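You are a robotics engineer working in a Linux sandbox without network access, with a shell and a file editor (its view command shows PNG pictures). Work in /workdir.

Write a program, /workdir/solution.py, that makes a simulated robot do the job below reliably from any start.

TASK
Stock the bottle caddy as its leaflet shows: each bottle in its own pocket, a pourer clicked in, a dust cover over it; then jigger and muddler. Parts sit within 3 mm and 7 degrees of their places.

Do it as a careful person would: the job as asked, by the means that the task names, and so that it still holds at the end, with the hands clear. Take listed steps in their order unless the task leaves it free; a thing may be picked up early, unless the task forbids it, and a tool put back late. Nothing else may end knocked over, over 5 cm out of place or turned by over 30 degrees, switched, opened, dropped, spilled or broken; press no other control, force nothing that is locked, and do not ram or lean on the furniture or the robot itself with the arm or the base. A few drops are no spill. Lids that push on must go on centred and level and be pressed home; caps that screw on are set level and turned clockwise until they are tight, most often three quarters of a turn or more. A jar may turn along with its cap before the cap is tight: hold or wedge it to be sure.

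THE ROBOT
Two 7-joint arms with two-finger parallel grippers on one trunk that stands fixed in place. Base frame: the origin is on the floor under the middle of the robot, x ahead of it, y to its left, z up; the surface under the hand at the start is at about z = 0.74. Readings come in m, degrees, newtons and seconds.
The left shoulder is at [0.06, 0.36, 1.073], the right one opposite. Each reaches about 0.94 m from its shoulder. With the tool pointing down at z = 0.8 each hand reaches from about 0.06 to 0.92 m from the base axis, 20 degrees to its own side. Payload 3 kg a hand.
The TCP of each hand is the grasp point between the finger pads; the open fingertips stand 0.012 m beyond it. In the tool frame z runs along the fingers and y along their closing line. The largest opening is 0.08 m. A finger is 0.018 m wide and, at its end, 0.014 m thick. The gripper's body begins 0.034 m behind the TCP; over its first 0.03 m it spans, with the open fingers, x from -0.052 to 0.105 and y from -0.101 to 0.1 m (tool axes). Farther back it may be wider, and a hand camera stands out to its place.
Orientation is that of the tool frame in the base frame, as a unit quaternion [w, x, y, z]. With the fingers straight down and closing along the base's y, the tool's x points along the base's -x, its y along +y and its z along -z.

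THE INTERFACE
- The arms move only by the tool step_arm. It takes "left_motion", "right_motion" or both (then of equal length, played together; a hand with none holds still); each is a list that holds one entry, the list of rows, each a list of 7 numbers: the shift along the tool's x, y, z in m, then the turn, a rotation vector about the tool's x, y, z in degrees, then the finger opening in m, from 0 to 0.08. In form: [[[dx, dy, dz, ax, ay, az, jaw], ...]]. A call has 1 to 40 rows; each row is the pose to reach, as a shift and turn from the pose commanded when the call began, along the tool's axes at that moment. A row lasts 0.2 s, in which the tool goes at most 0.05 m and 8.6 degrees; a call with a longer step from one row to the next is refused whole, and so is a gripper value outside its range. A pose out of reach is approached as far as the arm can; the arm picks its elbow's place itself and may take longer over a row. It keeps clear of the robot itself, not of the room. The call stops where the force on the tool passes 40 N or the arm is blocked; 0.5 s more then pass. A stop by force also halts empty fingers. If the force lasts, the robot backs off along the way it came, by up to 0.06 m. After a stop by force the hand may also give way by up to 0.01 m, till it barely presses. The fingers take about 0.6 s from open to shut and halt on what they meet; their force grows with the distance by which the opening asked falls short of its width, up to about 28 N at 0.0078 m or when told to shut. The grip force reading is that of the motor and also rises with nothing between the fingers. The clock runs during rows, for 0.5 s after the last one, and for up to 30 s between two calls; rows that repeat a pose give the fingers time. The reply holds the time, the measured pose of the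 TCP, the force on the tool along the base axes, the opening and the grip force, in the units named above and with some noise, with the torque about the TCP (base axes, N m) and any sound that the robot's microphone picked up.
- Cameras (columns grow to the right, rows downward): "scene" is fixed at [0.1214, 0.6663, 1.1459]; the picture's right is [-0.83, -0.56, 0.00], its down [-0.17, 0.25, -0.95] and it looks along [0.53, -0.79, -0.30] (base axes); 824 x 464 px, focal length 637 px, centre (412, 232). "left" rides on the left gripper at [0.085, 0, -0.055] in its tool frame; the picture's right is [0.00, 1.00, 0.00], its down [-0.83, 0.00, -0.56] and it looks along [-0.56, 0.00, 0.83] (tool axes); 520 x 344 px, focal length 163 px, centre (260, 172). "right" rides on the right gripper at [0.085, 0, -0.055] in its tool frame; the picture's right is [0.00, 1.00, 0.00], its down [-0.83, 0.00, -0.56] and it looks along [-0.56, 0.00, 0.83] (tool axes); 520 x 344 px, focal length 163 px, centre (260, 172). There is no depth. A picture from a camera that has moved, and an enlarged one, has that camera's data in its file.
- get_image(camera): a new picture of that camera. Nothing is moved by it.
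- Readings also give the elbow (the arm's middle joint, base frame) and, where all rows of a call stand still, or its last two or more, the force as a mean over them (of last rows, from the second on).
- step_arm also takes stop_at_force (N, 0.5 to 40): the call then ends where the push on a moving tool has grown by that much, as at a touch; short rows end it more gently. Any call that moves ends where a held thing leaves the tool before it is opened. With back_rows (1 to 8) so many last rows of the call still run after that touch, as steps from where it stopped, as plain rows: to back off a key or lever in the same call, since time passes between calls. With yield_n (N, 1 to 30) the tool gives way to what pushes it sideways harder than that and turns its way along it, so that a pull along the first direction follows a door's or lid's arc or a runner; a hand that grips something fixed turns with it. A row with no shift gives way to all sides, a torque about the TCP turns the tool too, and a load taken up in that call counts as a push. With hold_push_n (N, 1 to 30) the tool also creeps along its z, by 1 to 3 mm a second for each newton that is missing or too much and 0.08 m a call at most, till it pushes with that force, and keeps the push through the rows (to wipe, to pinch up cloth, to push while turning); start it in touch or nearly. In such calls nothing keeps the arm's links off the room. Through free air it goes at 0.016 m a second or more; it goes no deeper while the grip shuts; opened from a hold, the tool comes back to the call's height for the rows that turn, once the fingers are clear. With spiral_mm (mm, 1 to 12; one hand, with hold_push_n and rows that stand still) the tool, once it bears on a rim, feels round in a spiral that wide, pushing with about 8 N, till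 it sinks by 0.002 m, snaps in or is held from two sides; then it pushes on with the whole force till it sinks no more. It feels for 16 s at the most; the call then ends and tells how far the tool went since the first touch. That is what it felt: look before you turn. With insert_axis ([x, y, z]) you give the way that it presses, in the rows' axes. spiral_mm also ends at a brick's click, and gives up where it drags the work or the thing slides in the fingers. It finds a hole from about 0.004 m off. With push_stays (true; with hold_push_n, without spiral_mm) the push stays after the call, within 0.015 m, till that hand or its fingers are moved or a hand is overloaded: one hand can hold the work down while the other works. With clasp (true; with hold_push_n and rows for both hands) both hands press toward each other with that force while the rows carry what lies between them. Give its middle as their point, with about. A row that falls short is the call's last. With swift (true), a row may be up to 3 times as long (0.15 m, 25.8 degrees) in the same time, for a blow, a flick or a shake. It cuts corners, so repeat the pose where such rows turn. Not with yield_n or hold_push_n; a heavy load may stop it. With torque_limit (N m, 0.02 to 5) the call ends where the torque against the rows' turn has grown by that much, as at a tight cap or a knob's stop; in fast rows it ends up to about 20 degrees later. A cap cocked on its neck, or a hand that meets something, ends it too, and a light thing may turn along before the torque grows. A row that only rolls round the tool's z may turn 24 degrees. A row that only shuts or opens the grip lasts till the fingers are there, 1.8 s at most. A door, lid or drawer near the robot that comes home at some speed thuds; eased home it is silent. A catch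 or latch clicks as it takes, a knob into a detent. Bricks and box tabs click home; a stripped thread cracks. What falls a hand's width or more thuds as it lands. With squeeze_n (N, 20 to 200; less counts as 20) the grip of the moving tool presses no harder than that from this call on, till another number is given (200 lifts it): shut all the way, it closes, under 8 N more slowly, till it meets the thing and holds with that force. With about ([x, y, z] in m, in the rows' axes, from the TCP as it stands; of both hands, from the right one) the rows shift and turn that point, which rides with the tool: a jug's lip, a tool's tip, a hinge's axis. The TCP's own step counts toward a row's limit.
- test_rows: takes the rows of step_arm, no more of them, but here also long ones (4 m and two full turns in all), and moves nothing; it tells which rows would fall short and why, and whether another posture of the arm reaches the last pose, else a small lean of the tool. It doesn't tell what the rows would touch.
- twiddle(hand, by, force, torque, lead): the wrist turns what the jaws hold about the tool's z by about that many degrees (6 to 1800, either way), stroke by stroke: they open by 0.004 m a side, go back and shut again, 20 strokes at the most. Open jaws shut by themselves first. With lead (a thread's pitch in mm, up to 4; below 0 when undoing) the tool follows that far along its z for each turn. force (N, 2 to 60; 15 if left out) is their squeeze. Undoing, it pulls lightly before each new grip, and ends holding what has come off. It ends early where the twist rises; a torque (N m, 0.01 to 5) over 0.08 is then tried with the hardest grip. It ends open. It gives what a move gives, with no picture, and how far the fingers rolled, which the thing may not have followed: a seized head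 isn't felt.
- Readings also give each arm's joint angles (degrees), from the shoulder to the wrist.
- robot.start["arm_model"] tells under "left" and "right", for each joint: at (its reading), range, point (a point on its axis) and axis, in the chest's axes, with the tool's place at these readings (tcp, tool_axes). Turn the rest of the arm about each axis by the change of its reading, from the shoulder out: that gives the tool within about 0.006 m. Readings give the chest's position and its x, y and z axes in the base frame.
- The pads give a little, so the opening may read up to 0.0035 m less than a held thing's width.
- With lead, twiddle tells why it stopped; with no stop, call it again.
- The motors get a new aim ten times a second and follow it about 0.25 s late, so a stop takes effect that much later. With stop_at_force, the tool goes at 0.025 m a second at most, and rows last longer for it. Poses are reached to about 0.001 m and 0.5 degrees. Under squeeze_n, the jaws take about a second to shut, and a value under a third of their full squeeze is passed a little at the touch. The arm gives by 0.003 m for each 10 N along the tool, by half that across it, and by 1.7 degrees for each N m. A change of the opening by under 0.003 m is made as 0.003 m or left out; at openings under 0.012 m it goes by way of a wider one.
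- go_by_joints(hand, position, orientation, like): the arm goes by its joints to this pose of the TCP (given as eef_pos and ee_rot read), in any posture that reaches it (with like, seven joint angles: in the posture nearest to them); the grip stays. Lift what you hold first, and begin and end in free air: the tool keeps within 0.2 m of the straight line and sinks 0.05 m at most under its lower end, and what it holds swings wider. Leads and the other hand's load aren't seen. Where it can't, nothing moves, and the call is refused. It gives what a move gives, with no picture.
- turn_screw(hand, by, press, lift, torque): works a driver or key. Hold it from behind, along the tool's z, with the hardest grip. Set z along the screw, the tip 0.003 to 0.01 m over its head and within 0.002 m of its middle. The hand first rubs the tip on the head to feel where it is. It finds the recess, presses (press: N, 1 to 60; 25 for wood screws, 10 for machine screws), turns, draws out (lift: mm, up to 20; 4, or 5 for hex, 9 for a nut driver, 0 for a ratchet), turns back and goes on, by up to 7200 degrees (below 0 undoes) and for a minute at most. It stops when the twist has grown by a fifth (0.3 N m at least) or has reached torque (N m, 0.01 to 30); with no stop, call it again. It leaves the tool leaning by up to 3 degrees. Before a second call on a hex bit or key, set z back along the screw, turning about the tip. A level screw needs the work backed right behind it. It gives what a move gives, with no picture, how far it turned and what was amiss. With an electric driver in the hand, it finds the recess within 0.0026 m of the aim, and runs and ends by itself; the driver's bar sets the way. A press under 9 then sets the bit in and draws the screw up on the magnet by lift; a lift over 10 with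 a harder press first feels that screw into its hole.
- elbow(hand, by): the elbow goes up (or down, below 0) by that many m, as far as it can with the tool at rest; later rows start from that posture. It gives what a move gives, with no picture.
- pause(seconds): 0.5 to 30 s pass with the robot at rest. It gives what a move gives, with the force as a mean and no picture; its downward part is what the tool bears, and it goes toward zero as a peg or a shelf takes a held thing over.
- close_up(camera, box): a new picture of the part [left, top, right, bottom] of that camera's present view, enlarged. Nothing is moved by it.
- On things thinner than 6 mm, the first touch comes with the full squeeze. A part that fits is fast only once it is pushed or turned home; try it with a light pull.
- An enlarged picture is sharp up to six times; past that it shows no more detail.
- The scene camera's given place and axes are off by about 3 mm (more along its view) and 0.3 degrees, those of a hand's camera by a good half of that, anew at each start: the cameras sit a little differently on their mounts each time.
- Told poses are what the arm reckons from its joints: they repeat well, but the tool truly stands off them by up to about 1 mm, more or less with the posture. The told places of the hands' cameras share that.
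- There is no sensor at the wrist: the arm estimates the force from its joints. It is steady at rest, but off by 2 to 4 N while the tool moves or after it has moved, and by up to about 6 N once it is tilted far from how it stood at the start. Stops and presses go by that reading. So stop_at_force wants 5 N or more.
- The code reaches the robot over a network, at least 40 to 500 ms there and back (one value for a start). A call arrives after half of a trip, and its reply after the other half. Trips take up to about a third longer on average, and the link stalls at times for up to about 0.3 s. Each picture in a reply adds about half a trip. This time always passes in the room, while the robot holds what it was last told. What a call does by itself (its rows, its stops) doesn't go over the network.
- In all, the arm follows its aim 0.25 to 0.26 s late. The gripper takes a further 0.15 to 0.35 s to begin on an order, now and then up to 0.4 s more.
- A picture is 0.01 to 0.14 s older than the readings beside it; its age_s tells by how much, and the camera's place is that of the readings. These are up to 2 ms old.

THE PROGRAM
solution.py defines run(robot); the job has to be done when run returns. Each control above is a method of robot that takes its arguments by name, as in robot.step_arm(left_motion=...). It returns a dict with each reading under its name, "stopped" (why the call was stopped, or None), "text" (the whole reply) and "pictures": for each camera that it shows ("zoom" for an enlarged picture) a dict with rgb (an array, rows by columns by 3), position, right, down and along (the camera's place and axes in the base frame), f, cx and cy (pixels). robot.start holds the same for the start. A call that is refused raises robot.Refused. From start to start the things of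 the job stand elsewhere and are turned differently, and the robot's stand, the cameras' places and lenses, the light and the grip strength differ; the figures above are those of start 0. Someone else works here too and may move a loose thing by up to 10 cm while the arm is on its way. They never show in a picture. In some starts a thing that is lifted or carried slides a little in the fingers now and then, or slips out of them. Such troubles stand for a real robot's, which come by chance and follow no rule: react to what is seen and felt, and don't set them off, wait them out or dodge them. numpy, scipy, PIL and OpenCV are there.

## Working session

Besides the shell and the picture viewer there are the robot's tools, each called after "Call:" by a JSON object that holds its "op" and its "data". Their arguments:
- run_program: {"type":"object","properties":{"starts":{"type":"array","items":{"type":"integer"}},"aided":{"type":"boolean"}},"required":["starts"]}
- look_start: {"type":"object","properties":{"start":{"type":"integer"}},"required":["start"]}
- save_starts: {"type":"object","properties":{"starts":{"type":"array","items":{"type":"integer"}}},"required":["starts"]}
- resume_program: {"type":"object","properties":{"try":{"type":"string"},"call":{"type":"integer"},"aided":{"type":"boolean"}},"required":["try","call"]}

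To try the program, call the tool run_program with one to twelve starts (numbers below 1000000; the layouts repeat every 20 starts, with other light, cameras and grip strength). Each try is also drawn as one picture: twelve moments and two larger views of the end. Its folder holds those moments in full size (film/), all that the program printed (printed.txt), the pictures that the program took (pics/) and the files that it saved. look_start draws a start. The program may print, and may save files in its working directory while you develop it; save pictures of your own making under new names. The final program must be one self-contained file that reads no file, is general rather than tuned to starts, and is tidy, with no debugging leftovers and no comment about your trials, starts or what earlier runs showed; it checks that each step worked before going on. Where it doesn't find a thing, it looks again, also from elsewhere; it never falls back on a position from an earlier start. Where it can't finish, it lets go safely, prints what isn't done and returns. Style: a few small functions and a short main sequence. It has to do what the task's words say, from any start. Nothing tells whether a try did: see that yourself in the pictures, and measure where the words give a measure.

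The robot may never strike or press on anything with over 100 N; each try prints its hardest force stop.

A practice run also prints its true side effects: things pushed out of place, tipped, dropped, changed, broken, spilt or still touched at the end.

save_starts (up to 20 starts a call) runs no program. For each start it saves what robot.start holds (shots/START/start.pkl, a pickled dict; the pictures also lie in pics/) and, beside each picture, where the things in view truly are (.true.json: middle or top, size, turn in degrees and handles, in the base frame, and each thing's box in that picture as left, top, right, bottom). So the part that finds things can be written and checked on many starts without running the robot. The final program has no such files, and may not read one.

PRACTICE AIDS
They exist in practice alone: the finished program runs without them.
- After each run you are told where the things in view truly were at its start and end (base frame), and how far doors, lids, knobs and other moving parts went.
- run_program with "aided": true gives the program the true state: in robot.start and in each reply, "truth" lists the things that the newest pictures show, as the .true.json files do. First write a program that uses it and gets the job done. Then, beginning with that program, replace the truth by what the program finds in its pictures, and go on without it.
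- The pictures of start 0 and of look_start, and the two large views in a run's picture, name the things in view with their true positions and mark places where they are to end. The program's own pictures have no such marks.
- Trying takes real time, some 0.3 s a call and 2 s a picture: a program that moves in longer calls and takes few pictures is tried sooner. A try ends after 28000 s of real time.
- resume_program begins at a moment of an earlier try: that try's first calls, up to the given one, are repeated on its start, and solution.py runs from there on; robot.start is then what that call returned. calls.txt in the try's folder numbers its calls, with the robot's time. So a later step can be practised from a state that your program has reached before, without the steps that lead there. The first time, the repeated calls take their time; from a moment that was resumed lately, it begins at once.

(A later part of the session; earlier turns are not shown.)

```bash
cd /workdir; cat src/a_base.py src/b_shapes.py src/c_sight.py
```

```text
"""Stocks the bottle caddy: bottles, pourers, dust covers, then jigger and muddler.

Lengths are in m (shape tables in mm), angles in degrees, poses are 4 x 4 matrices in the base frame.
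A thing's pose has its origin in the middle of its foot and its z along its axis.
"""
import collections
import contextlib
import copy
import itertools

import cv2
import numpy as np
from numpy.linalg import inv
from scipy.spatial.transform import Rotation

TABLE = 0.74
X, Y, Z = np.eye(3)


class Trouble(Exception):
    """A step did not go as planned."""


class Lost(Trouble):
    """A thing is not where it was thought to be."""


class Missing(Lost):
    """A thing is not to be seen anywhere on the table."""


def note(*words):
    """DEV"""


def shift(x, y=None, z=None):
    """A move by a vector or by three numbers; an array of vectors gives an array of poses."""
    vectors = np.asarray(x if y is None else (x, y, z))
    poses = np.tile(np.eye(4), (*vectors.shape[:-1], 1, 1))
    poses[..., :3, 3] = vectors
    return poses


def turn(axis, degrees):
    """Rotation about an axis through the origin; an array of angles gives an array of poses."""
    vectors = np.multiply.outer(np.radians(degrees), axis)
    poses = np.tile(np.eye(4), (*vectors.shape[:-1], 1, 1))
    poses[..., :3, :3] = Rotation.from_rotvec(vectors.reshape(-1, 3)).as_matrix().reshape(*vectors.shape, 3)
    return poses


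def apply(pose, points):
    return np.asarray(points) @ np.swapaxes(pose[..., :3, :3], -1, -2) + pose[..., None, :3, 3]


def dot(a, b):
    return np.einsum("...i,...i->...", a, b)


def length(vector):
    return np.sqrt(dot(vector, vector))


def unit(vector):
    return vector / (length(vector)[..., None] + 1e-12)


def angle(a, b):
    return np.degrees(np.arccos(np.clip(dot(unit(a), unit(b)), -1, 1)))


def nearest_spin(pose, other):
    """A pose turned about its z so that it differs least from another."""
    local = inv(pose) @ other
    return pose @ turn(Z, np.degrees(np.arctan2(local[1, 0] - local[0, 1], local[0, 0] + local[1, 1])))


def above(pose, height):
    return shift(height * Z) @ pose


def grid(xs, ys, z=TABLE):
    return np.stack(np.broadcast_arrays(np.asarray(xs)[:, None], np.asarray(ys), z), -1)


def surroundings(points, margin=0.01):
    return (points[:, None] + margin * np.array([X, Y, -X, -Y])).reshape(-1, 3)


SPIN_ANGLES = np.r_[0:180:15, -180:0:15]
SPINS = turn(Z, SPIN_ANGLES)


# ---------------------------------------------------------------- the shapes of the things

class Shape:
    """The edges and colours by which a thing is known, and the space that it fills."""

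    def __init__(self):
        self.edges = np.zeros((0, 13))  # point, tangent, the normals of both faces, whether drawn by colour or shade
        self.limbs = np.zeros((0, 8))   # slices of round surfaces: middle, step along the axis, radius, slope
        self.discs = []                 # slices that can hide other edges: middle, radius
        self.spots = []                 # point, colour
        self.solids = []                # convex clouds of points

    def lathe(self, profile, drawn=(), at=(0, 0, 0), step=7):
        """Adds a round body. The profile's (height, radius) go up its outside and down its inside."""
        profile = np.array([(profile[0][0], 0), *profile, (profile[-1][0], 0)]) / 1000
        at, steps = np.array(at) / 1000, np.diff(profile, axis=0)
        for k, (height, radius) in enumerate(profile[1:-1]):
            before, after = unit(steps[k]), unit(steps[k + 1])
            if before[0] * after[1] - before[1] * after[0] < 1e-6:
                self.rim(at + height * Z, Z, radius, before, after, k in drawn, step)
                self.discs.append((at + height * Z, radius))
            if steps[k + 1][0] > 0:
                self.tube(at + height * Z, at + profile[k + 2][0] * Z, radius, profile[k + 2][1], step)
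        return self

    def rim(self, middle, axis, radius, before, after, drawn, step):
        """Adds a circular edge between two stretches of a profile."""
        count = max(10, int(2000 * np.pi * radius / step))
        out = turn(axis, np.arange(count) * 360 / count)[:, :3, 1]
        self.edges = np.r_[self.edges, np.c_[middle + radius * out, np.cross(axis, out) * 2 * np.pi * radius / count,
                                             before[0] * out - before[1] * axis, after[0] * out - after[1] * axis, [drawn] * count]]
        return self

    def tube(self, start, end, first, last, step):
        span = length(end - start)
        count = int(np.ceil(1000 * span / step))
        share = (np.arange(count)[:, None] + 0.5) / count
        self.limbs = np.r_[self.limbs, np.c_[start + share * (end - start), [(end - start) / count] * count,
                                             first + share * (last - first), [(last - first) / span] * count]]
        out = turn(Z, np.arange(0, 360, 30))[:, :3, 0]
        self.solids.append(np.r_[start + first * out, end + last * out])
        return self

    def slab(self, corners, thickness=0, step=12):
        """Adds a plate, given its upper face's corners counterclockwise."""
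        corners = np.array(corners) / 1000
        for a, b in zip(corners, np.roll(corners, -1, 0)):
            count = int(np.ceil(1000 * length(b - a) / step))
            points = a + (np.arange(count)[:, None] + 0.5) / count * (b - a)
            for depth, face in ((0, Z), (thickness / 1000, -Z)):
                rest = [*(b - a) / count, *face, *np.cross(unit(b - a), Z), 0]
                self.edges = np.r_[self.edges, np.c_[points - depth * Z, [rest] * count]]
        self.solids.append(corners)
        return self

    def cloud(self):
        return np.concatenate(self.solids)

    def sketch(self):
        """The shape with a third of its outline, for a quick search."""
        sketch = copy.copy(self)
        sketch.edges, sketch.limbs = self.edges[::3], self.limbs[::3]
        return sketch

    def top(self, height):
        """The shape with only the outline above a height."""
        top = copy.copy(self)
        top.edges, top.limbs = (rows[rows[:, 2] > height] for rows in (self.edges, self.limbs))
        return top

    def turned(self, spin):
        """The shape turned about its axis."""
        turned = copy.copy(self)
        turned.edges, turned.limbs = (np.c_[apply(spin, rows[:, :count].reshape(-1, 3)).reshape(-1, count), rows[:, count:]]
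                                      for rows, count in ((self.edges, 12), (self.limbs, 6)))
        return turned

    def holding(self, other, place):
        """The shape as it looks with another one standing at a place."""
        both = copy.copy(self)
        both.edges, both.limbs = (np.r_[mine, theirs + np.pad(place, (0, theirs.shape[1] - 3))]
                                  for mine, theirs in ((self.edges, other.edges), (self.limbs, other.limbs)))
        both.discs = self.discs + [(middle + place, radius) for middle, radius in other.discs]
        both.spots = [spot for spot in self.spots if length((spot[0] - place)[:2]) > 0.01]
        both.spots += [(point + place, colour) for point, colour in other.spots]
        return both

    def paint(self, colour, *points):
        self.spots += [(np.array(point) / 1000, colour) for point in points]
        return self

    def outline(self, eyes):
        """Points, tangents and visibility of the edges that show from each eye (all in the shape's frame)."""
        eyes, edges, limbs = eyes[:, None], self.edges, self.limbs
        first, second = (dot(edges[:, k:k + 3], eyes - edges[:, :3]) > 0 for k in (6, 9))
        shown = [(first != second) | (first & (edges[:, 12] > 0))]
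        points, tangents = ([np.broadcast_to(edges[:, k:k + 3], (*first.shape, 3))] for k in (0, 3))
        axis, sight = unit(limbs[:, 3:6]), eyes - limbs[:, :3]
        across = sight - dot(sight, axis)[..., None] * axis
        cos = ((limbs[:, 6] + limbs[:, 7] * dot(sight, axis)) / (length(across) + 1e-9))[..., None]
        for side in (-1, 1):
            out = cos * unit(across) + side * np.sqrt(np.clip(1 - cos ** 2, 0, 1)) * np.cross(axis, unit(across))
            points.append(limbs[:, :3] + limbs[:, 6:7] * out)
            tangents.append((axis + limbs[:, 7:8] * out) * length(limbs[:, 3:6])[:, None])
            shown.append(abs(cos[..., 0]) < 1)
        points, tangents, shown = (np.concatenate(part, 1) for part in (points, tangents, shown))
        rays = eyes - points
        for middle, radius in self.discs:
            way = (middle[2] - points[..., 2]) / (rays[..., 2] + 1e-12)
            shown &= (way < 1e-3) | (length(points + way[..., None] * rays - middle) > radius - 0.0002)
        return points, tangents, shown


def rectangle(depth, width, z, x=0, y=0):
    return [(x + a * depth / 2, y + b * width / 2, z) for a, b in ((-1, -1), (1, -1), (1, 1), (-1, 1))]


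def on_axis(*heights):
    return [(0, 0, height) for height in heights]


def ring(foot, top, radius):
    """The profile of a socket with a chamfered mouth."""
    return [(foot, radius), (top, radius), (top - 2.5, radius - 2.4), (foot, radius - 2.4)]


def bottle(colour, drawn, *heights):
    profile = [(0, 24), (36, 24), (39, 24), (88, 24), (90, 24), (100.5, 24), (126, 12.4), (155, 12.4),
               (155, 15.5), (160, 15.5), (160, 10.2), (140, 10.2)]
    return Shape().lathe(profile, drawn).paint(colour, *on_axis(*heights))


BOTTLES = ("rum", "cacao", "banana", "curacao")
POCKETS = dict(zip(BOTTLES, [(38.1, y, 16) for y in (111, 37, -37, -111)]))
SEATS = {**POCKETS, "jigger": (-45, 74, 16), "muddler": (-45, -74, 16)}
MUDDLER_STAND = (60, 0, 10)


def caddy():
    shape = Shape().slab(rectangle(146.7, 302.1, 16), 14.6)
    for (x, y, z), colour in zip(POCKETS.values(), ("white", None, "yellow", "blue")):
        shape.lathe(ring(z, 47.8, 28.2), (1,), (x, y, 0), 9).paint("dark", (x, y, 43))
        if colour:
            shape.slab(rectangle(13.6, 56.5, z, 1.4, y), step=6).paint(colour, (1.4, y - 25, z), (1.4, y + 25, z))
    shape.lathe(ring(16, 24, 21.2), (1,), (*SEATS["jigger"][:2], 0))
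    return shape.lathe(ring(16, 50, 15.5), (1,), (*SEATS["muddler"][:2], 0))


def block():
    shape = Shape().slab(rectangle(168.3, 109, 10), 10)
    for x, y in itertools.product((-50, 5), (-28, 28)):
        shape.lathe(ring(10, 27.7, 13.7), (1,), (x, y, 0))
    shape.lathe(ring(10, 39.6, 17.5), (1,), (*MUDDLER_STAND[:2], 0))
    return shape.paint("wood", *itertools.product((-76, -22, 34, 76), (-46, 46), [10]))


def leaflet():
    shape = Shape().slab([(0, -211, 2), (149, -211, 266), (149, 211, 266), (0, 211, 2)])
    shape.solids = [np.array(rectangle(4, 422, min(1.78 * x + 6, 266), x)) / 1000 for x in range(2, 200, 4)]
    return shape.paint("white", *[(x, y, 1.78 * x) for x in (8, 60, 140) for y in (-200, 200)])


def table():
    """The front right corner of the table. Walls stand at its right and back; its left part belongs to another job."""
    shape = Shape().slab(rectangle(543, 900, 0, 271.5, 450), step=10)
    shape.edges = shape.edges[(shape.edges[:, :2] < (0.54, 0.89)).all(1)]
    shape.solids = np.array([rectangle(2000, 300, 2000, 0, -168), rectangle(300, 3000, 2000, 700, 1000),
                             rectangle(290, 200, 80, 175, 935), rectangle(500, 700, 260, 280, 1380)]) / 1000
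    return shape.paint("any", (250, 250, 0))


def pourer(cork):
    """A pourer as far as it looks the same from all sides, given its cork's profile."""
    profile = [(1, 5.7), *cork, (22, 8.2), (22, 12), (27, 12.5), (32, 12.3), (35.3, 10.4), (35.3, 4.4)]
    shape = Shape().lathe(profile, (len(cork) + 2, len(cork) + 5), step=3).tube(0.0353 * Z, 0.054 * Z, 0.0044, 0.0037, 3)
    shape.solids += Shape().tube(0.054 * Z, 0.074 * Z, 0.004, 0.01, 3).solids
    return shape.paint("black", *on_axis(4, 10, 16)).paint("light", *on_axis(28))


def spout():
    """A pourer as it looks close up: with fins on its cork, and a spout that is bent toward x."""
    fins = [corner for height in (6.3, 11.3, 16.3) for corner in ((height - 1.3, 5.7), (height, 8.8), (height + 0.7, 5.7))]
    start, knee, tip = np.array([(0.5, 0, 54), (2.4, 0, 63.4), (7.6, 0, 73.3)]) / 1000
    shape = pourer([*fins, (19.5, 8.2)]).tube(start, knee, 0.0037, 0.0032, 1.5).tube(knee, tip, 0.0032, 0.0025, 1.5)
    return shape.rim(tip, unit(tip - knee), 0.0025, (1, 0), (0, -1), True, 0.6)


SHAPES = {
    "rum": bottle("cream", (1, 4, 10), 45, 62, 80),
    "cacao": bottle("brown", (2, 3, 10), 20, 62, 105, 140),
    "banana": bottle("yellow", (2, 3, 10), 20, 62, 105, 140),
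    "curacao": bottle("blue", (2, 3, 10), 20, 62, 105, 140),
    "cover": Shape().lathe([(0, 16), (59.4, 15.7)], step=5).paint("red", *on_axis(8, 30, 52)),
    "jigger": Shape().lathe([(0, 17.8), (30, 9), (74.5, 20.5), (74.5, 19.3), (32, 8)], (2,), step=5)
                     .paint("brass", *on_axis(8, 30, 55)),
    "muddler": Shape().lathe([(0, 12), (34, 12.2), (85, 7.8), (125, 10.9), (135, 7)], step=5)
                      .paint("beech", *on_axis(45, 70, 95, 122)),
    "pourer": pourer([(6, 8.2)]),
    "spout": spout(),
    "caddy": caddy(),
    "block": block(),
    "leaflet": leaflet(),
    "other leaflet": leaflet(),
    "table": table(),
}

# ---------------------------------------------------------------- finding things in pictures

COLOURS = {  # ranges of log(red / green), log(blue / green) and log(brightness)
    "red": ((0.7, 3), (-1.1, -0.1), (3, 6)),
    "brown": ((0.35, 1.05), (-1, -0.2), (0, 3.7)),
    "yellow": ((0.13, 0.45), (-4, -1.2), (3.4, 6)),
    "blue": ((-3, -0.1), (0.15, 3), (2.5, 6)),
    "brass": ((0.15, 0.9), (-4, -0.9), (2.8, 6)),
    "wood": ((0.16, 0.4), (-1.1, -0.4), (3.7, 6)),
    "beech": ((0.35, 0.52), (-1.5, -0.85), (3.4, 6)),
    "dark": ((0.05, 0.55), (-0.55, -0.05), (0, 3.8)),
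    "black": ((-0.02, 0.21), (-0.36, -0.04), (0, 3.4)),
    "white": ((-0.05, 0.15), (-0.3, 0), (4.7, 6)),
    "light": ((-0.1, 0.35), (-1, 0.1), (3.7, 6)),
    "cream": ((0, 0.16), (-0.42, -0.13), (3.5, 6)),
    "any": ((-9, 9), (-9, 9), (0, 9)),
}
GREY = np.array([0.06, -0.17, 0])  # the table's colour
HINT, FAIR, SURE = 0.06, 0.08, 0.15  # the scores from which a thing may be there, a large one is there, any one is there
ALIKE = 0.12  # the least likeness at which a close picture shows a thing
DIPS = {0: 1, 16: 0.92, -8: 0.85}  # the angles by which a lying pourer may dip its spout, and how readily each is believed


def sample(image, pixels):
    """The image's values at pixel places, zero outside it."""
    flat = (pixels.reshape(-1, 2) - 0.5).astype(np.float32)
    padded = np.pad(flat, ((0, -len(flat) % 512), (0, 0))).reshape(-1, 512, 2)
    values = cv2.remap(image, padded, None, cv2.INTER_LINEAR)
    return values.reshape(-1, *image.shape[2:])[:len(flat)].reshape(*pixels.shape[:-1], *image.shape[2:])


def edge_field(rgb):
    """Thin ridges along all edges, about 1 high; their two parts tell the doubled angle of the edge's normal."""
    image = cv2.GaussianBlur(rgb.astype(np.float32), (0, 0), 1)
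    gx, gy = cv2.Scharr(image, -1, 1, 0), cv2.Scharr(image, -1, 0, 1)
    xx, yy, xy = dot(gx, gx), dot(gy, gy), dot(gx, gy)
    strength = np.sqrt(xx + yy) + 1e-6
    peak = cv2.dilate(strength, np.ones((3, 3)))
    rise = peak - cv2.erode(strength, np.ones((7, 7)))
    gain = (strength / peak) ** 6 * (rise / peak) ** 2 * rise ** 2 / (rise ** 2 + (3 * np.percentile(strength, 30)) ** 2)
    return np.dstack([xx - yy, 2 * xy]) * (gain / strength ** 2)[..., None]


class Camera:
    """How a camera truly sits on its mount, and its colour cast."""

    def __init__(self):
        self.mount, self.cast = np.eye(4), np.zeros(3)


class View:
    """One picture, with what is worked out from it."""

    def __init__(self, picture, camera):
        self.camera, self.rgb, self.f = camera, picture["rgb"], picture["f"]
        self.centre, self.size = np.array([picture["cx"], picture["cy"]]), self.rgb.shape[1::-1]
        self.told = np.r_[np.array([picture[key] for key in ("right", "down", "along", "position")]).T, [[0, 0, 0, 1]]]
        self.edges = edge_field(self.rgb)
        self.soft_edges = 2 * cv2.GaussianBlur(self.edges, (0, 0), 1.6)
        red, green, blue = np.log(cv2.GaussianBlur(self.rgb, (0, 0), 0.8) + np.float32(6)).transpose(2, 0, 1)
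        self.tones = np.dstack([red - green, blue - green, (red + green + blue) / 3])

    @property
    def pose(self):
        return self.told @ self.camera.mount

    def pixels(self, points):
        """Where points in the camera's frame show, and whether that is inside the picture."""
        pixels = self.centre + self.f * points[..., :2] / np.maximum(points[..., 2:], 0.01)
        return pixels, ((pixels > 2) & (pixels < np.subtract(self.size, 2))).all(-1)

    def project(self, points):
        return self.pixels((points - self.pose[:3, 3]) @ self.pose[:3, :3])

    def tones_at(self, points):
        pixels, inside = self.project(points)
        return sample(self.tones, pixels) - self.camera.cast, inside

    def balance(self, points):
        """Corrects the camera's colour cast by points that lie mostly on the bare table."""
        tones, inside = self.tones_at(points)
        self.camera.cast += (np.median(tones[inside], 0) - GREY) * (1, 1, 0)

    def takes_in(self, middles, radius):
        """Whether any of a ball round each of these points is in the picture."""
        local, half = (middles - self.pose[:3, 3]) @ self.pose[:3, :3], np.divide(self.size, 2)
        return (abs(self.pixels(local)[0] - half) < half + self.f * radius / np.maximum(local[:, 2:], 0.01)).all(1)

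    def outline(self, shape, poses):
        """The shape's edges at these poses: points in the camera's frame, pixels, normals, lengths in pixels."""
        local = inv(self.pose) @ poses
        points, tangents, shown = shape.outline(inv(local)[:, :3, 3])
        pixels, inside = self.pixels(apply(local, points))
        along = self.pixels(apply(local, points + tangents))[0] - pixels
        return apply(local, points), pixels, unit(along)[..., ::-1] * (1, -1), length(along) * (shown & inside)


def edge_match(field, pixels, normals):
    x, y = np.moveaxis(normals, -1, 0)
    return np.clip(dot(sample(field, pixels), np.stack([x * x - y * y, 2 * x * y], -1)), -1, 1)


def edge_evidence(view, shape, poses):
    _, pixels, normals, spans = view.outline(shape, poses)
    return dot(spans, edge_match(view.soft_edges, pixels, normals)) / 30, spans.sum(-1) / 30


def colour_evidence(view, shape, poses):
    tones, inside = view.tones_at(apply(poses, np.array([point for point, _ in shape.spots])))
    excess = (tones - np.clip(tones, *np.transpose([COLOURS[name] for _, name in shape.spots], (2, 0, 1)))) / (0.07, 0.12, 0.2)
    return dot(inside, np.exp(-dot(excess, excess))), inside.sum(-1)


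def agreement(evidence, shape, poses, views):
    """The share of the shape's outline or colours that the pictures bear out at each pose."""
    tally, cloud = np.zeros((2, len(poses))), shape.cloud()
    middles, radius = apply(poses, cloud.mean(0)[None])[:, 0], length(cloud - cloud.mean(0)).max()
    for view in views:
        near = np.flatnonzero(view.takes_in(middles, radius))
        for start in range(0, len(near), 1000):
            part = near[start:start + 1000]
            tally[:, part] += evidence(view, shape, poses[part])
    return tally[0] / (tally[1] + 1)


def score(shape, pose, views):
    edges, colours = (agreement(evidence, shape, pose[None], views)[0] for evidence in (edge_evidence, colour_evidence))
    return edges * np.sqrt(colours)


def likeness(shape, pose, views):
    """Like the score, but by the outline alone: close up, the hand's shadow changes colours."""
    return agreement(edge_evidence, shape, pose[None], views)[0]


def best_fit(shape, poses, views, freedom):
    """Fits a shape from each of some poses, and gives the best likeness and its pose."""
    fits = [fit(shape, pose, views, freedom, 0.002) for pose in poses]
    return max(((likeness(shape, pose, views), pose) for pose in fits), key=lambda match: match[0])


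def likeliest(shape, poses, views, count=3):
    """The few poses at which the outline matches best."""
    poses = poses.reshape(-1, 4, 4)
    return poses[np.argsort(-agreement(edge_evidence, shape, poses, views))[:count]]


def search(shape, poses, views, count=1, keep=25000):
    """The best matches of a shape near the given poses, best first: score and fitted pose."""
    poses = poses.reshape(-1, 4, 4)
    colours = agreement(colour_evidence, shape, poses, views)
    best = np.argsort(-colours)[:min(keep, (colours >= 0.35 * colours.max()).sum())]
    poses, found = poses[best], []
    values = agreement(edge_evidence, shape.sketch(), poses, views) * np.sqrt(colours[best])
    middles = apply(poses, shape.cloud().mean(0)[None])[:, 0]
    while len(found) < count + 3 and values.max() > 0:
        best = np.argmax(values)
        pose = fit(shape, poses[best], views, resting(shape, poses[best]))
        found.append((score(shape, pose, views), pose))
        values[length(middles - middles[best]) < 0.03] = 0
    return sorted(found, key=lambda match: -match[0])[:count]


def fit(shape, pose, views, freedom, reach=0.003, calibrate=False):
    """Draws the shape's outline onto the edges that lie within about `reach` of it.

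    Each row of freedom is a likely step (shift, turn in radians) in the shape's frame.
    With calibrate, the mount of the views' camera is fitted too."""
    mount = np.diag([0.002] * 3 + [0.003] * 3)[:6 * calibrate]
    gone = np.zeros(len(freedom) + len(mount))
    views = [view for view in views if view.outline(shape, pose[None])[3].any()] or views[:1]
    for spread in np.geomspace(reach, 0.0002, 10):
        weight, pull = np.eye(len(gone)), -gone
        for view in views:
            points, pixels, normals, spans = (part[0] for part in view.outline(shape, pose[None]))
            points, pixels, normals, spans = (part[spans > 0] for part in (points, pixels, normals, spans))
            if not len(points):
                continue
            scale = view.f / points[:, 2:]
            blur = np.maximum(spread * scale, 1)
            offsets = np.linspace(-2.5, 2.5, 41) * blur
            match = edge_match(view.edges, pixels[:, None] + offsets[..., None] * normals[:, None], normals[:, None])
            match = np.maximum(match, 0) ** 2 * np.exp(-0.5 * (offsets / blur) ** 2)
            trust = match.max(1) * np.minimum(spans, 8) / 8 / blur[:, 0] ** 2
            push = scale * np.c_[normals, -dot(normals, points[:, :2]) / points[:, 2]]
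            local = inv(view.pose) @ pose
            effect = np.c_[np.c_[push @ local[:3, :3], np.cross(points - local[:3, 3], push) @ local[:3, :3]] @ freedom.T,
                           -np.c_[push, np.cross(points, push)] @ mount.T]
            weight = weight + effect.T * trust @ effect
            pull = pull + effect.T * trust @ (dot(match, offsets) / (match.sum(1) + 1e-9))
        step = np.linalg.solve(weight, pull)
        gone += step
        pose = pose @ twist(step[:len(freedom)] @ freedom)
        views[0].camera.mount = views[0].camera.mount @ twist(step[len(freedom):] @ mount)
    return pose


def twist(step):
    return shift(step[:3]) @ turn(step[3:], np.degrees(1))


def freedom(frame, shifts, turns):
    """Likely steps along (mm) and about (degrees) the axes of a frame that is given in the shape's own."""
    axes = frame[:3, :3].T
    steps = np.block([[axes, np.zeros((3, 3))], [np.cross(frame[:3, 3], axes), axes]])
    return steps * np.r_[np.divide(shifts, 1000), np.radians(turns)][:, None]


def level_frame(pose, point):
    """An upright frame at a point of a lying thing, with its x along the thing."""
    return shift(apply(pose, [point])[0]) @ turn(Z, np.degrees(np.arctan2(pose[1, 2], pose[0, 2])))


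def resting(shape, pose):
    """The freedom of a thing that stands or lies on a level surface."""
    if abs(pose[2, 2]) > 0.7:
        return freedom(np.eye(4), (4, 4, 0), (0, 0, 4))
    return freedom(inv(pose) @ level_frame(pose, shape.cloud().mean(0)), (4, 4, 0.7), (0, 0, 4))


def dipped(pose, dip):
    """The pose of a lying pourer that has rocked on its collar."""
    return level_frame(pose, 0.03 * Z) @ turn(Y, 90 + dip) @ shift(-0.03 * Z)


def fit_pourer(pose, views):
    """Finds how a lying pourer dips and where its spout is bent to: likeness, pose and shape."""
    fits, roll = [], freedom(np.eye(4), (0, 0, 0), (0, 0, 15))
    for (dip, trust), spin in itertools.product(DIPS.items(), SPINS[::3]):
        start, shape = dipped(pose, dip), SHAPES["spout"].turned(spin)
        value, rolled = best_fit(shape, [start], views, np.r_[resting(shape, start), roll])
        upright = nearest_spin(rolled, start)
        fits.append((value * trust, upright, shape.turned(inv(upright) @ rolled)))
    return max(fits, key=lambda match: match[0])


def locate(thing, views):
    """Corrects the pose of a thing that close pictures show within a centimetre of it; gives the likeness, or else 0."""
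    shape, steps, pivot = SHAPES[thing.kind], np.arange(-0.01, 0.011, 0.002), shift(thing.middle())
    turns = turn(Z, [0] if thing.stands() else np.arange(-16, 17, 4))
    poses = shift(grid(steps, steps, 0).reshape(-1, 1, 3)) @ pivot @ turns @ inv(pivot) @ thing.pose
    value, pose = best_fit(shape, likeliest(shape, poses, views), views, resting(shape, thing.pose))
    if thing.kind == "pourer":
        value, pose, shape = fit_pourer(pose, views)
    note("spot", thing, value, pose)
    if value < ALIKE * (1.15 if thing.kind == "pourer" else 1.4):
        return 0
    thing.pose, thing.shape = pose, shape
    return value
```

```bash
cd /workdir; cat src/e_arm.py src/f_space.py
```

```text
# ---------------------------------------------------------------- the arms

DOWN = turn(Y, 180)
EMPTY = 0.004  # fingers that shut to less than this hold nothing


def box(low, high):
    """Points on the faces of a box (corners in mm)."""
    points = np.stack(np.meshgrid(*[np.linspace(a, b, int((b - a) / 10) + 2) for a, b in zip(low, high)]), -1).reshape(-1, 3)
    return points[((points == low) | (points == high)).any(1)] / 1000


PALM = np.r_[box((-20, -92, -47), (20, 92, -34)), box((-20, -101, -125), (20, 101, -45)), box((-34, -60, -125), (34, 60, -60)),
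             box((34, -6, -91), (72, 6, -58)), box((70, -15, -70), (100, 15, -40)), box((-52, -15, -81), (-20, 15, -45))]
FOREARM = np.array([(-0.28, 0), (-0.21, 0), (-0.15, 0.055), (0, 0.075), (0, 0)])  # along the axes of joints 5 and 6
FINGER = np.r_[box((-9, 0, -12), (9, 14, 12)), box((-10, 0, -34), (10, 22, -16))]


def hand(jaw):
    """Points on the hand, in the tool's frame."""
    return np.r_[PALM, FINGER + jaw / 2 * Y, -(FINGER + jaw / 2 * Y) * (1, 1, -1)]


class Arm:
    """One arm with its gripper and camera."""

    def __init__(self, robot, side):
        self.robot, self.side, self.camera = robot, side, Camera()
        self.read(robot.start)
        self.aim, self.jaw = self.pose, min(self.width, 0.08)
        self.load = self.hold = self.way = None  # the thing in the fingers, its pose in the tool's frame, how it was taken
        model, chest = robot.start["arm_model"][side], shift(robot.start["chest position"])
        chest[:3, :3] = np.transpose(robot.start["chest axes"])
        self.pivots, self.axes = apply(chest, model["point"]), unit(model["axis"] @ chest[:3, :3].T)
        self.home, self.home_pose = np.array(model["at"]), self.pose
        self.low, self.high = np.transpose(model["range"]) + [[10, 10, 10, 28, 10, 10, 8], [-10] * 6 + [-8]]
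        self.lens = View(robot.start["pictures"][side], self.camera)
        self.lens.told = inv(self.pose) @ self.lens.told
        self.set_berth(0.5 if side == "left" else -0.36)

    def set_berth(self, y):
        """Chooses where the arm waits while the other one works."""
        self.berth = shift(0.3, y, 1.15) @ DOWN
        self.rest = self.solve(self.berth[None])[0][0]
        self.berth_solids = [self.links(self.rest[None])[0], surroundings(apply(self.berth, hand(0.08)), 0.05)]

    def read(self, reply, still=False):
        self.reply, self.still, self.joints = reply, still, np.array(reply[self.side + "_joint angles"])
        self.width, self.force = reply[self.side + "_gripper_width"], np.array(reply[self.side + "_force"])
        self.pose = shift(reply[self.side + "_eef_pos"])
        self.pose[:3, :3] = Rotation.from_quat(np.roll(reply[self.side + "_ee_rot"], -1)).as_matrix()

    def forward(self, joints):
        """Tool poses, and a point and the direction of each joint's axis, for rows of joint angles."""
        motion, pivots, axes = np.tile(np.eye(4), (len(joints), 1, 1)), [], []
        for pivot, axis, change in zip(self.pivots, self.axes, (joints - self.home).T):
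            pivots.append(motion[:, :3, :3] @ pivot + motion[:, :3, 3])
            axes.append(motion[:, :3, :3] @ axis)
            motion = motion @ shift(pivot) @ turn(axis, change) @ shift(-pivot)
        return motion @ self.home_pose, np.stack(pivots, 1), np.stack(axes, 1)

    def links(self, joints):
        """Points on the elbow, forearm and wrist, for rows of joint angles."""
        tool, pivots, axes = self.forward(joints)
        elbow = pivots[:, 3:4] + [[0.06], [-0.06], [0]] * axes[:, 3:4]
        forearm = pivots[:, 4:5] + (FOREARM * (self.axes[0, 2], 1)) @ axes[:, 4:6]  # the left arm's axes are mirrored
        chain = np.concatenate([elbow, forearm, apply(tool, np.outer((-0.25, -0.15), Z))], 1)
        shares = np.linspace(0, 1, 4)[:, None, None, None]
        spine = np.concatenate(chain[:, :-1] * shares + chain[:, 1:] * (1 - shares), 1)
        ball = 0.06 * unit(np.array(list(itertools.product((-1, 0, 1), (-1, 0, 1), (-1, 0)))))
        return (spine[:, :, None] + ball).reshape(len(joints), spine.shape[1] * len(ball), 3)

    def body(self, joints):
        """Points on the forearm, the hand and its load (which may slide down a little), for rows of joint angles."""
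        tool, load = self.forward(joints)[0], apply(self.hold, self.load.shape.cloud()) if self.load else np.zeros((0, 3))
        return np.concatenate([self.links(joints), apply(tool, hand(self.width)), apply(tool, load) - 0.015 * Z], 1)

    def solve(self, poses, seed=None):
        """Joint angles for each pose, with the elbow up or near the seed, and whether they reach it."""
        joints = np.zeros((len(poses), 7)) + ([0, 20, 0, 100, 0, 60, -45] if seed is None else seed)
        if seed is None:
            outward = poses[:, :3, 3] - self.pivots[0]
            joints[:, 0] = np.degrees(np.arctan2(outward[:, 1], outward[:, 0])) * self.axes[0, 2]
        for count in range(30):
            tool, pivots, axes = self.forward(joints)
            error = np.c_[poses[:, :3, 3] - tool[:, :3, 3], 0.2 * Rotation.from_matrix(
                poses[:, :3, :3] @ np.swapaxes(tool[:, :3, :3], 1, 2)).as_rotvec()]
            effect = np.concatenate([np.cross(axes, tool[:, None, :3, 3] - pivots), 0.2 * axes], 2)
            tidy = -np.radians(joints) * [0, 0, 0.4, 0, 0.1, 0, 0] * (seed is None and count < 24)
            wanted = error - np.einsum("nji,nj->ni", effect, tidy)
            step = tidy + (effect @ np.linalg.solve(np.swapaxes(effect, 1, 2) @ effect + 1e-4 * np.eye(6), wanted[..., None]))[..., 0]
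            joints += np.degrees(step / np.maximum(1, abs(step).max(1, keepdims=True) / 0.5))
            joints[:, :6] = np.clip(joints[:, :6], self.low[:6], self.high[:6])
            if seed is None:
                joints[:, 6] = (joints[:, 6] + 225) % 360 - 225
            elif abs(step).max() < 1e-4:
                break
        return joints, (length(error) < 5e-4) & (joints[:, 6] > self.low[6]) & (joints[:, 6] < self.high[6])

    def strain(self, joints):
        """Grows from 0 as joints come near their limits."""
        return (np.clip(1 - np.minimum(joints - self.low, self.high - joints) / 25, 0, 1) ** 2).sum(-1)

    def aims_at(self, pose):
        return np.allclose(self.aim, pose, atol=1e-4)

    def swing(self, pose, joints):
        """Goes to a pose by the joints, in short stages, and tells whether nothing stopped it."""
        stages = np.linspace(self.joints, joints, 2 + int(abs(joints - self.joints).max() / 60))[1:]
        for stage, like in zip([*self.forward(stages)[0][:-1], pose], stages):
            quaternion = np.roll(Rotation.from_matrix(stage[:3, :3]).as_quat(), 1)
            note("swing", self, like)
            self.read(self.robot.go_by_joints(hand=self.side, position=stage[:3, 3].tolist(),
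                                              orientation=quaternion.tolist(), like=like.tolist()))
            self.aim = self.pose if self.reply["stopped"] else stage
            if self.reply["stopped"]:
                return False
        return True

    def move(self, pose=None, jaw=None, speed=0.1, rest=0, **options):
        """Goes straight to a pose and tells whether nothing stopped it."""
        pose, self.jaw = self.aim if pose is None else pose, self.jaw if jaw is None else jaw
        step = inv(self.aim) @ pose
        step = np.r_[step[:3, 3], Rotation.from_matrix(step[:3, :3]).as_rotvec(degrees=True)]
        count = int(np.clip(np.ceil(max(length(step[:3]) / speed / 0.2, length(step[3:]) / 7)), 1, 40 - rest))
        rows = [[*(step * min(k / count, 1)).tolist(), self.jaw] for k in range(1, count + rest + 1)]
        self.read(self.robot.step_arm(**{self.side + "_motion": [rows]}, **options))
        self.aim = self.pose if self.reply["stopped"] else pose
        return not self.reply["stopped"]

    def lower(self, pose):
        """Goes gently down to a pose, or till it touches, and tells how far above the pose it came to rest."""
        for _ in range(3):
            there = self.move(pose, speed=0.025, rest=2, stop_at_force=10)
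            if there or length(self.force) > 5 or "left the tool" in self.reply["stopped"]:
                break
        note("lower", self, pose)
        return self.pose[2, 3] - pose[2, 3]

    def wait(self, seconds):
        self.read(self.robot.pause(seconds=seconds), still=True)

    def look(self, points=None):
        """A picture of the camera's whole view, or enlarged round some points."""
        if not self.still:
            self.wait(0.5)
        self.aim = self.pose
        if points is None:
            picture = self.robot.get_image(camera=self.side)["pictures"][self.side]
        else:
            size = np.array(self.lens.size)
            pixels = np.clip(self.lens.project(apply(inv(self.pose), points))[0], 0, size)
            half = size / 2 * np.clip(np.max((np.ptp(pixels, axis=0) + 8) / size), 1 / 6, 1)
            middle = np.clip((pixels.min(0) + pixels.max(0)) / 2, half, size - half)
            corners = [round(value) for value in (*(middle - half), *(middle + half))]
            picture = self.robot.close_up(camera=self.side, box=corners)["pictures"]["zoom"]
        return View({**picture, "position": (self.pose @ self.lens.told)[:3, 3]}, self.camera)

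    def sees(self, point, pose):
        """Whether, with the tool at a pose, a point lies in the part of the picture that the fingers leave free."""
        pixel, inside = self.lens.project(apply(inv(pose), [point])[0])
        return inside and pixel[1] < 0.6 * self.lens.size[1]


# ---------------------------------------------------------------- free space and travel

class Thing:
    def __init__(self, kind, pose, stocked=False):
        self.kind, self.shape, self.pose, self.stocked = kind, SHAPES[kind], pose, stocked
        self.haunts = []      # the places that it was moved away from
        self.clicked = False  # whether a pourer was heard to click into it

    def stands(self):
        return self.pose[2, 2] > 0.7

    def cloud(self):
        return apply(self.pose, self.shape.cloud())

    def middle(self):
        return apply(self.pose, [self.shape.cloud()[:, 2].max() / 2 * Z])[0]

    def solids(self):
        return [apply(self.pose, solid) for solid in self.shape.solids]


class Space:
    """Maps of the height up to which some solids fill the room, grown by several margins."""
    CELL, CORNER, SIZE, MARGINS = 0.002, np.array([-0.2, -0.9]), np.array([750, 900]), (0.002, 0.006, 0.012, 0.02)

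    def __init__(self, solids):
        heights = np.zeros(self.SIZE[::-1], np.float32)
        for solid in sorted(solids, key=lambda solid: solid[:, 2].max()):
            cv2.fillConvexPoly(heights, cv2.convexHull(self.cells(solid)), solid[:, 2].max())
        discs = [cv2.getStructuringElement(cv2.MORPH_ELLIPSE, (2 * round(margin / self.CELL) + 1,) * 2) for margin in self.MARGINS]
        self.levels = np.dstack([np.maximum(cv2.dilate(heights, disc) + margin - self.MARGINS[0], TABLE)
                                 for disc, margin in zip(discs, self.MARGINS)])

    def cells(self, points):
        return np.round((points[..., :2] - self.CORNER) / self.CELL).astype(np.int32)

    def heights(self, points):
        cells = np.clip(self.cells(points), 0, self.SIZE - 1)
        return self.levels[cells[..., 1], cells[..., 0]]

    def intrusions(self, points):
        """How many of each set of points lie within each margin of something."""
        return (self.heights(points) > points[..., 2:]).sum(-2)


def crowding(close):
    return np.sqrt(close).mean(-1) / 2


def rate(arm, space, poses, jaw, rise=0.15, margin=0):
    """The cost of each tool pose, infinite where the arm can't come straight down to it, and its joint angles."""
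    costs, joints, free = np.full(len(poses), np.inf), np.zeros((len(poses), 7)), np.arange(len(poses))
    for points in (hand(jaw)[::23], hand(jaw)):
        close = space.intrusions(apply(poses[free], points))
        free, close = free[close[:, margin] == 0], close[close[:, margin] == 0]
    if len(free):
        low, reached = arm.solve(poses[free])
        high, raised = arm.solve(shift(rise * Z) @ poses[free], low)
        close = close + np.maximum(*(space.intrusions(arm.links(posture)) for posture in (low, high)))
        cost = crowding(close) + arm.strain(low) + arm.strain(high)
        costs[free], joints[free] = np.where(reached & raised & (close[:, margin] == 0), cost, np.inf), low
    return costs, joints


def off_the_walls(bench, pose):
    """A pose moved out of the room's corner until the hand is free to turn."""
    spine, (back, right) = apply(pose, np.outer((0, -0.12), Z)), bench.corner
    return shift(min(0, back - 0.14 - spine[:, 0].max()), max(0, right + 0.14 - spine[:, 1].min()), 0) @ pose


def climbs(bench, arm, pose, joints, heights):
    """For each height the stops straight above a pose and off the walls, with their joint angles.

    They go as high as the arm gets without swinging its elbow toward the wall."""
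    top, elbows = (pose, joints), []
    for height in heights:
        wanted = above(pose, max(0, height - pose[2, 3]))
        poses = np.array([wanted, off_the_walls(bench, wanted)])
        postures, reached = arm.solve(poses, top[1])
        elbows.append(arm.forward(postures)[1][0, 3, 1])
        reached &= min(elbows) > min(bench.corner[1] + 0.14, elbows[0] - 0.003)
        top = (poses[0], postures[0]) if reached[0] else top
        yield top, (poses[1], postures[1]) if reached.all() else top


def between(arm, first, last, count):
    """Some stops on the straight line between two stops, as far as the arm reaches them."""
    if not count:
        return []
    joints = np.linspace(first[1], last[1], count + 2)[1:-1]
    poses = arm.forward(joints)[0]
    poses[:, :3, 3] = np.linspace(first[0][:3, 3], last[0][:3, 3], count + 2)[1:-1]
    joints, reached = arm.solve(poses, joints)
    return list(zip(poses[reached], joints[reached]))


def routes(bench, arm, pose, joints):
    """Ways to a pose, the lowest first, each with a surcharge: up and off the walls, across by the joints, and in again."""
    heights = np.arange(min(arm.aim[2, 3], pose[2, 3], 1.2), 1.25, 0.03)
    ups, downs = (list(climbs(bench, arm, *end, heights)) for end in ((arm.aim, arm.joints), (pose, joints)))
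    for count, (up, down) in itertools.product((0, 1, 3), zip(ups, downs)):
        yield 0, [*up, *between(arm, up[1], down[1], count), *down[::-1]]
    for up, down in zip(ups, downs):
        yield 0, [*up, (arm.berth, arm.rest), *down[::-1]]
    for shares in bench.random.uniform(-0.2, 1.2, (150, 7)):  # some joints go ahead of the others
        via = np.clip(up[1][1] + shares * (down[1][1] - up[1][1]), arm.low, arm.high)
        yield 20, [*up, (arm.forward(via[None])[0][0], via), *down[::-1]]


def risk(arm, space, floor, front, postures):
    """How closely a route skims things and walls, or how far it swings under a floor or takes the load past a front line.

    It is infinite if the route meets anything."""
    legs = [np.linspace(a, b, 3 + int(abs(b - a).max() / 1.5)) for a, b in zip(postures, postures[1:])]
    body, swing = arm.body(np.concatenate(legs)), slice(len(legs[0]), -len(legs[-1]))
    heights = space.heights(body)
    close, tall = heights > body[..., 2:], heights > 1.1
    if close[..., 0].sum(1).max() > close[0, :, 0].sum():
        return np.inf
    return (4 * crowding((close & ~tall).sum(1).max(0)) + crowding((close & tall).sum(1)[swing].max(0))
            + 30 * max(0, floor - body[swing, :, 2].min()) + 12 * max(0, front - arm.forward(np.concatenate(legs))[0][:, 0, 3].min()))


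def travel(bench, arm, pose, joints):
    """Brings the tool to a pose in free air: clear of all that is known, higher than what may be moved, a load over the table."""
    if pose is not arm.berth:
        park(bench, bench.other(arm))
    space, least = bench.space(arm, arm.load), np.inf
    floor = 0.02 + max((thing.cloud()[:, 2].max() for thing in bench.loose() if thing is not arm.load), default=TABLE)
    front = min(bench.one("table").pose[0, 3] + 0.1, arm.aim[0, 3], pose[0, 3]) if arm.load else -1
    for surcharge, route in routes(bench, arm, pose, joints):
        if least <= surcharge + 0.3:
            break
        value = surcharge + risk(arm, space, floor, front, [posture for _, posture in route])
        if value < least - 0.3:
            least, best = value, route
    if least == np.inf:
        raise Trouble(f"no free way for the {arm.side} arm")
    follow(arm, best)
    if not arm.aims_at(pose) and arm.lower(pose) > 0.006:
        raise Trouble(f"the {arm.side} arm has met something")


def follow(arm, route):
    """Takes a route's first two and last legs straight and the others by the joints."""
    for k, (stop, joints) in enumerate(route):
        if not (arm.swing(stop, joints) if 2 <= k < len(route) - 1 else arm.aims_at(stop) or arm.move(stop)):
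            raise Trouble(f"the {arm.side} arm was stopped on its way: {arm.reply['stopped']}")


def go(bench, arm, poses):
    """Goes to the first of these poses that the arm can take, and tells whether there was one."""
    costs, joints = rate(arm, bench.space(arm, arm.load), poses, 0.08, rise=0, margin=-1)
    if np.isfinite(costs).any():
        first = np.argmax(np.isfinite(costs))
        travel(bench, arm, poses[first], joints[first])
    return np.isfinite(costs).any()


def park(bench, arm):
    if not arm.aims_at(arm.berth):
        travel(bench, arm, arm.berth, arm.rest)
```

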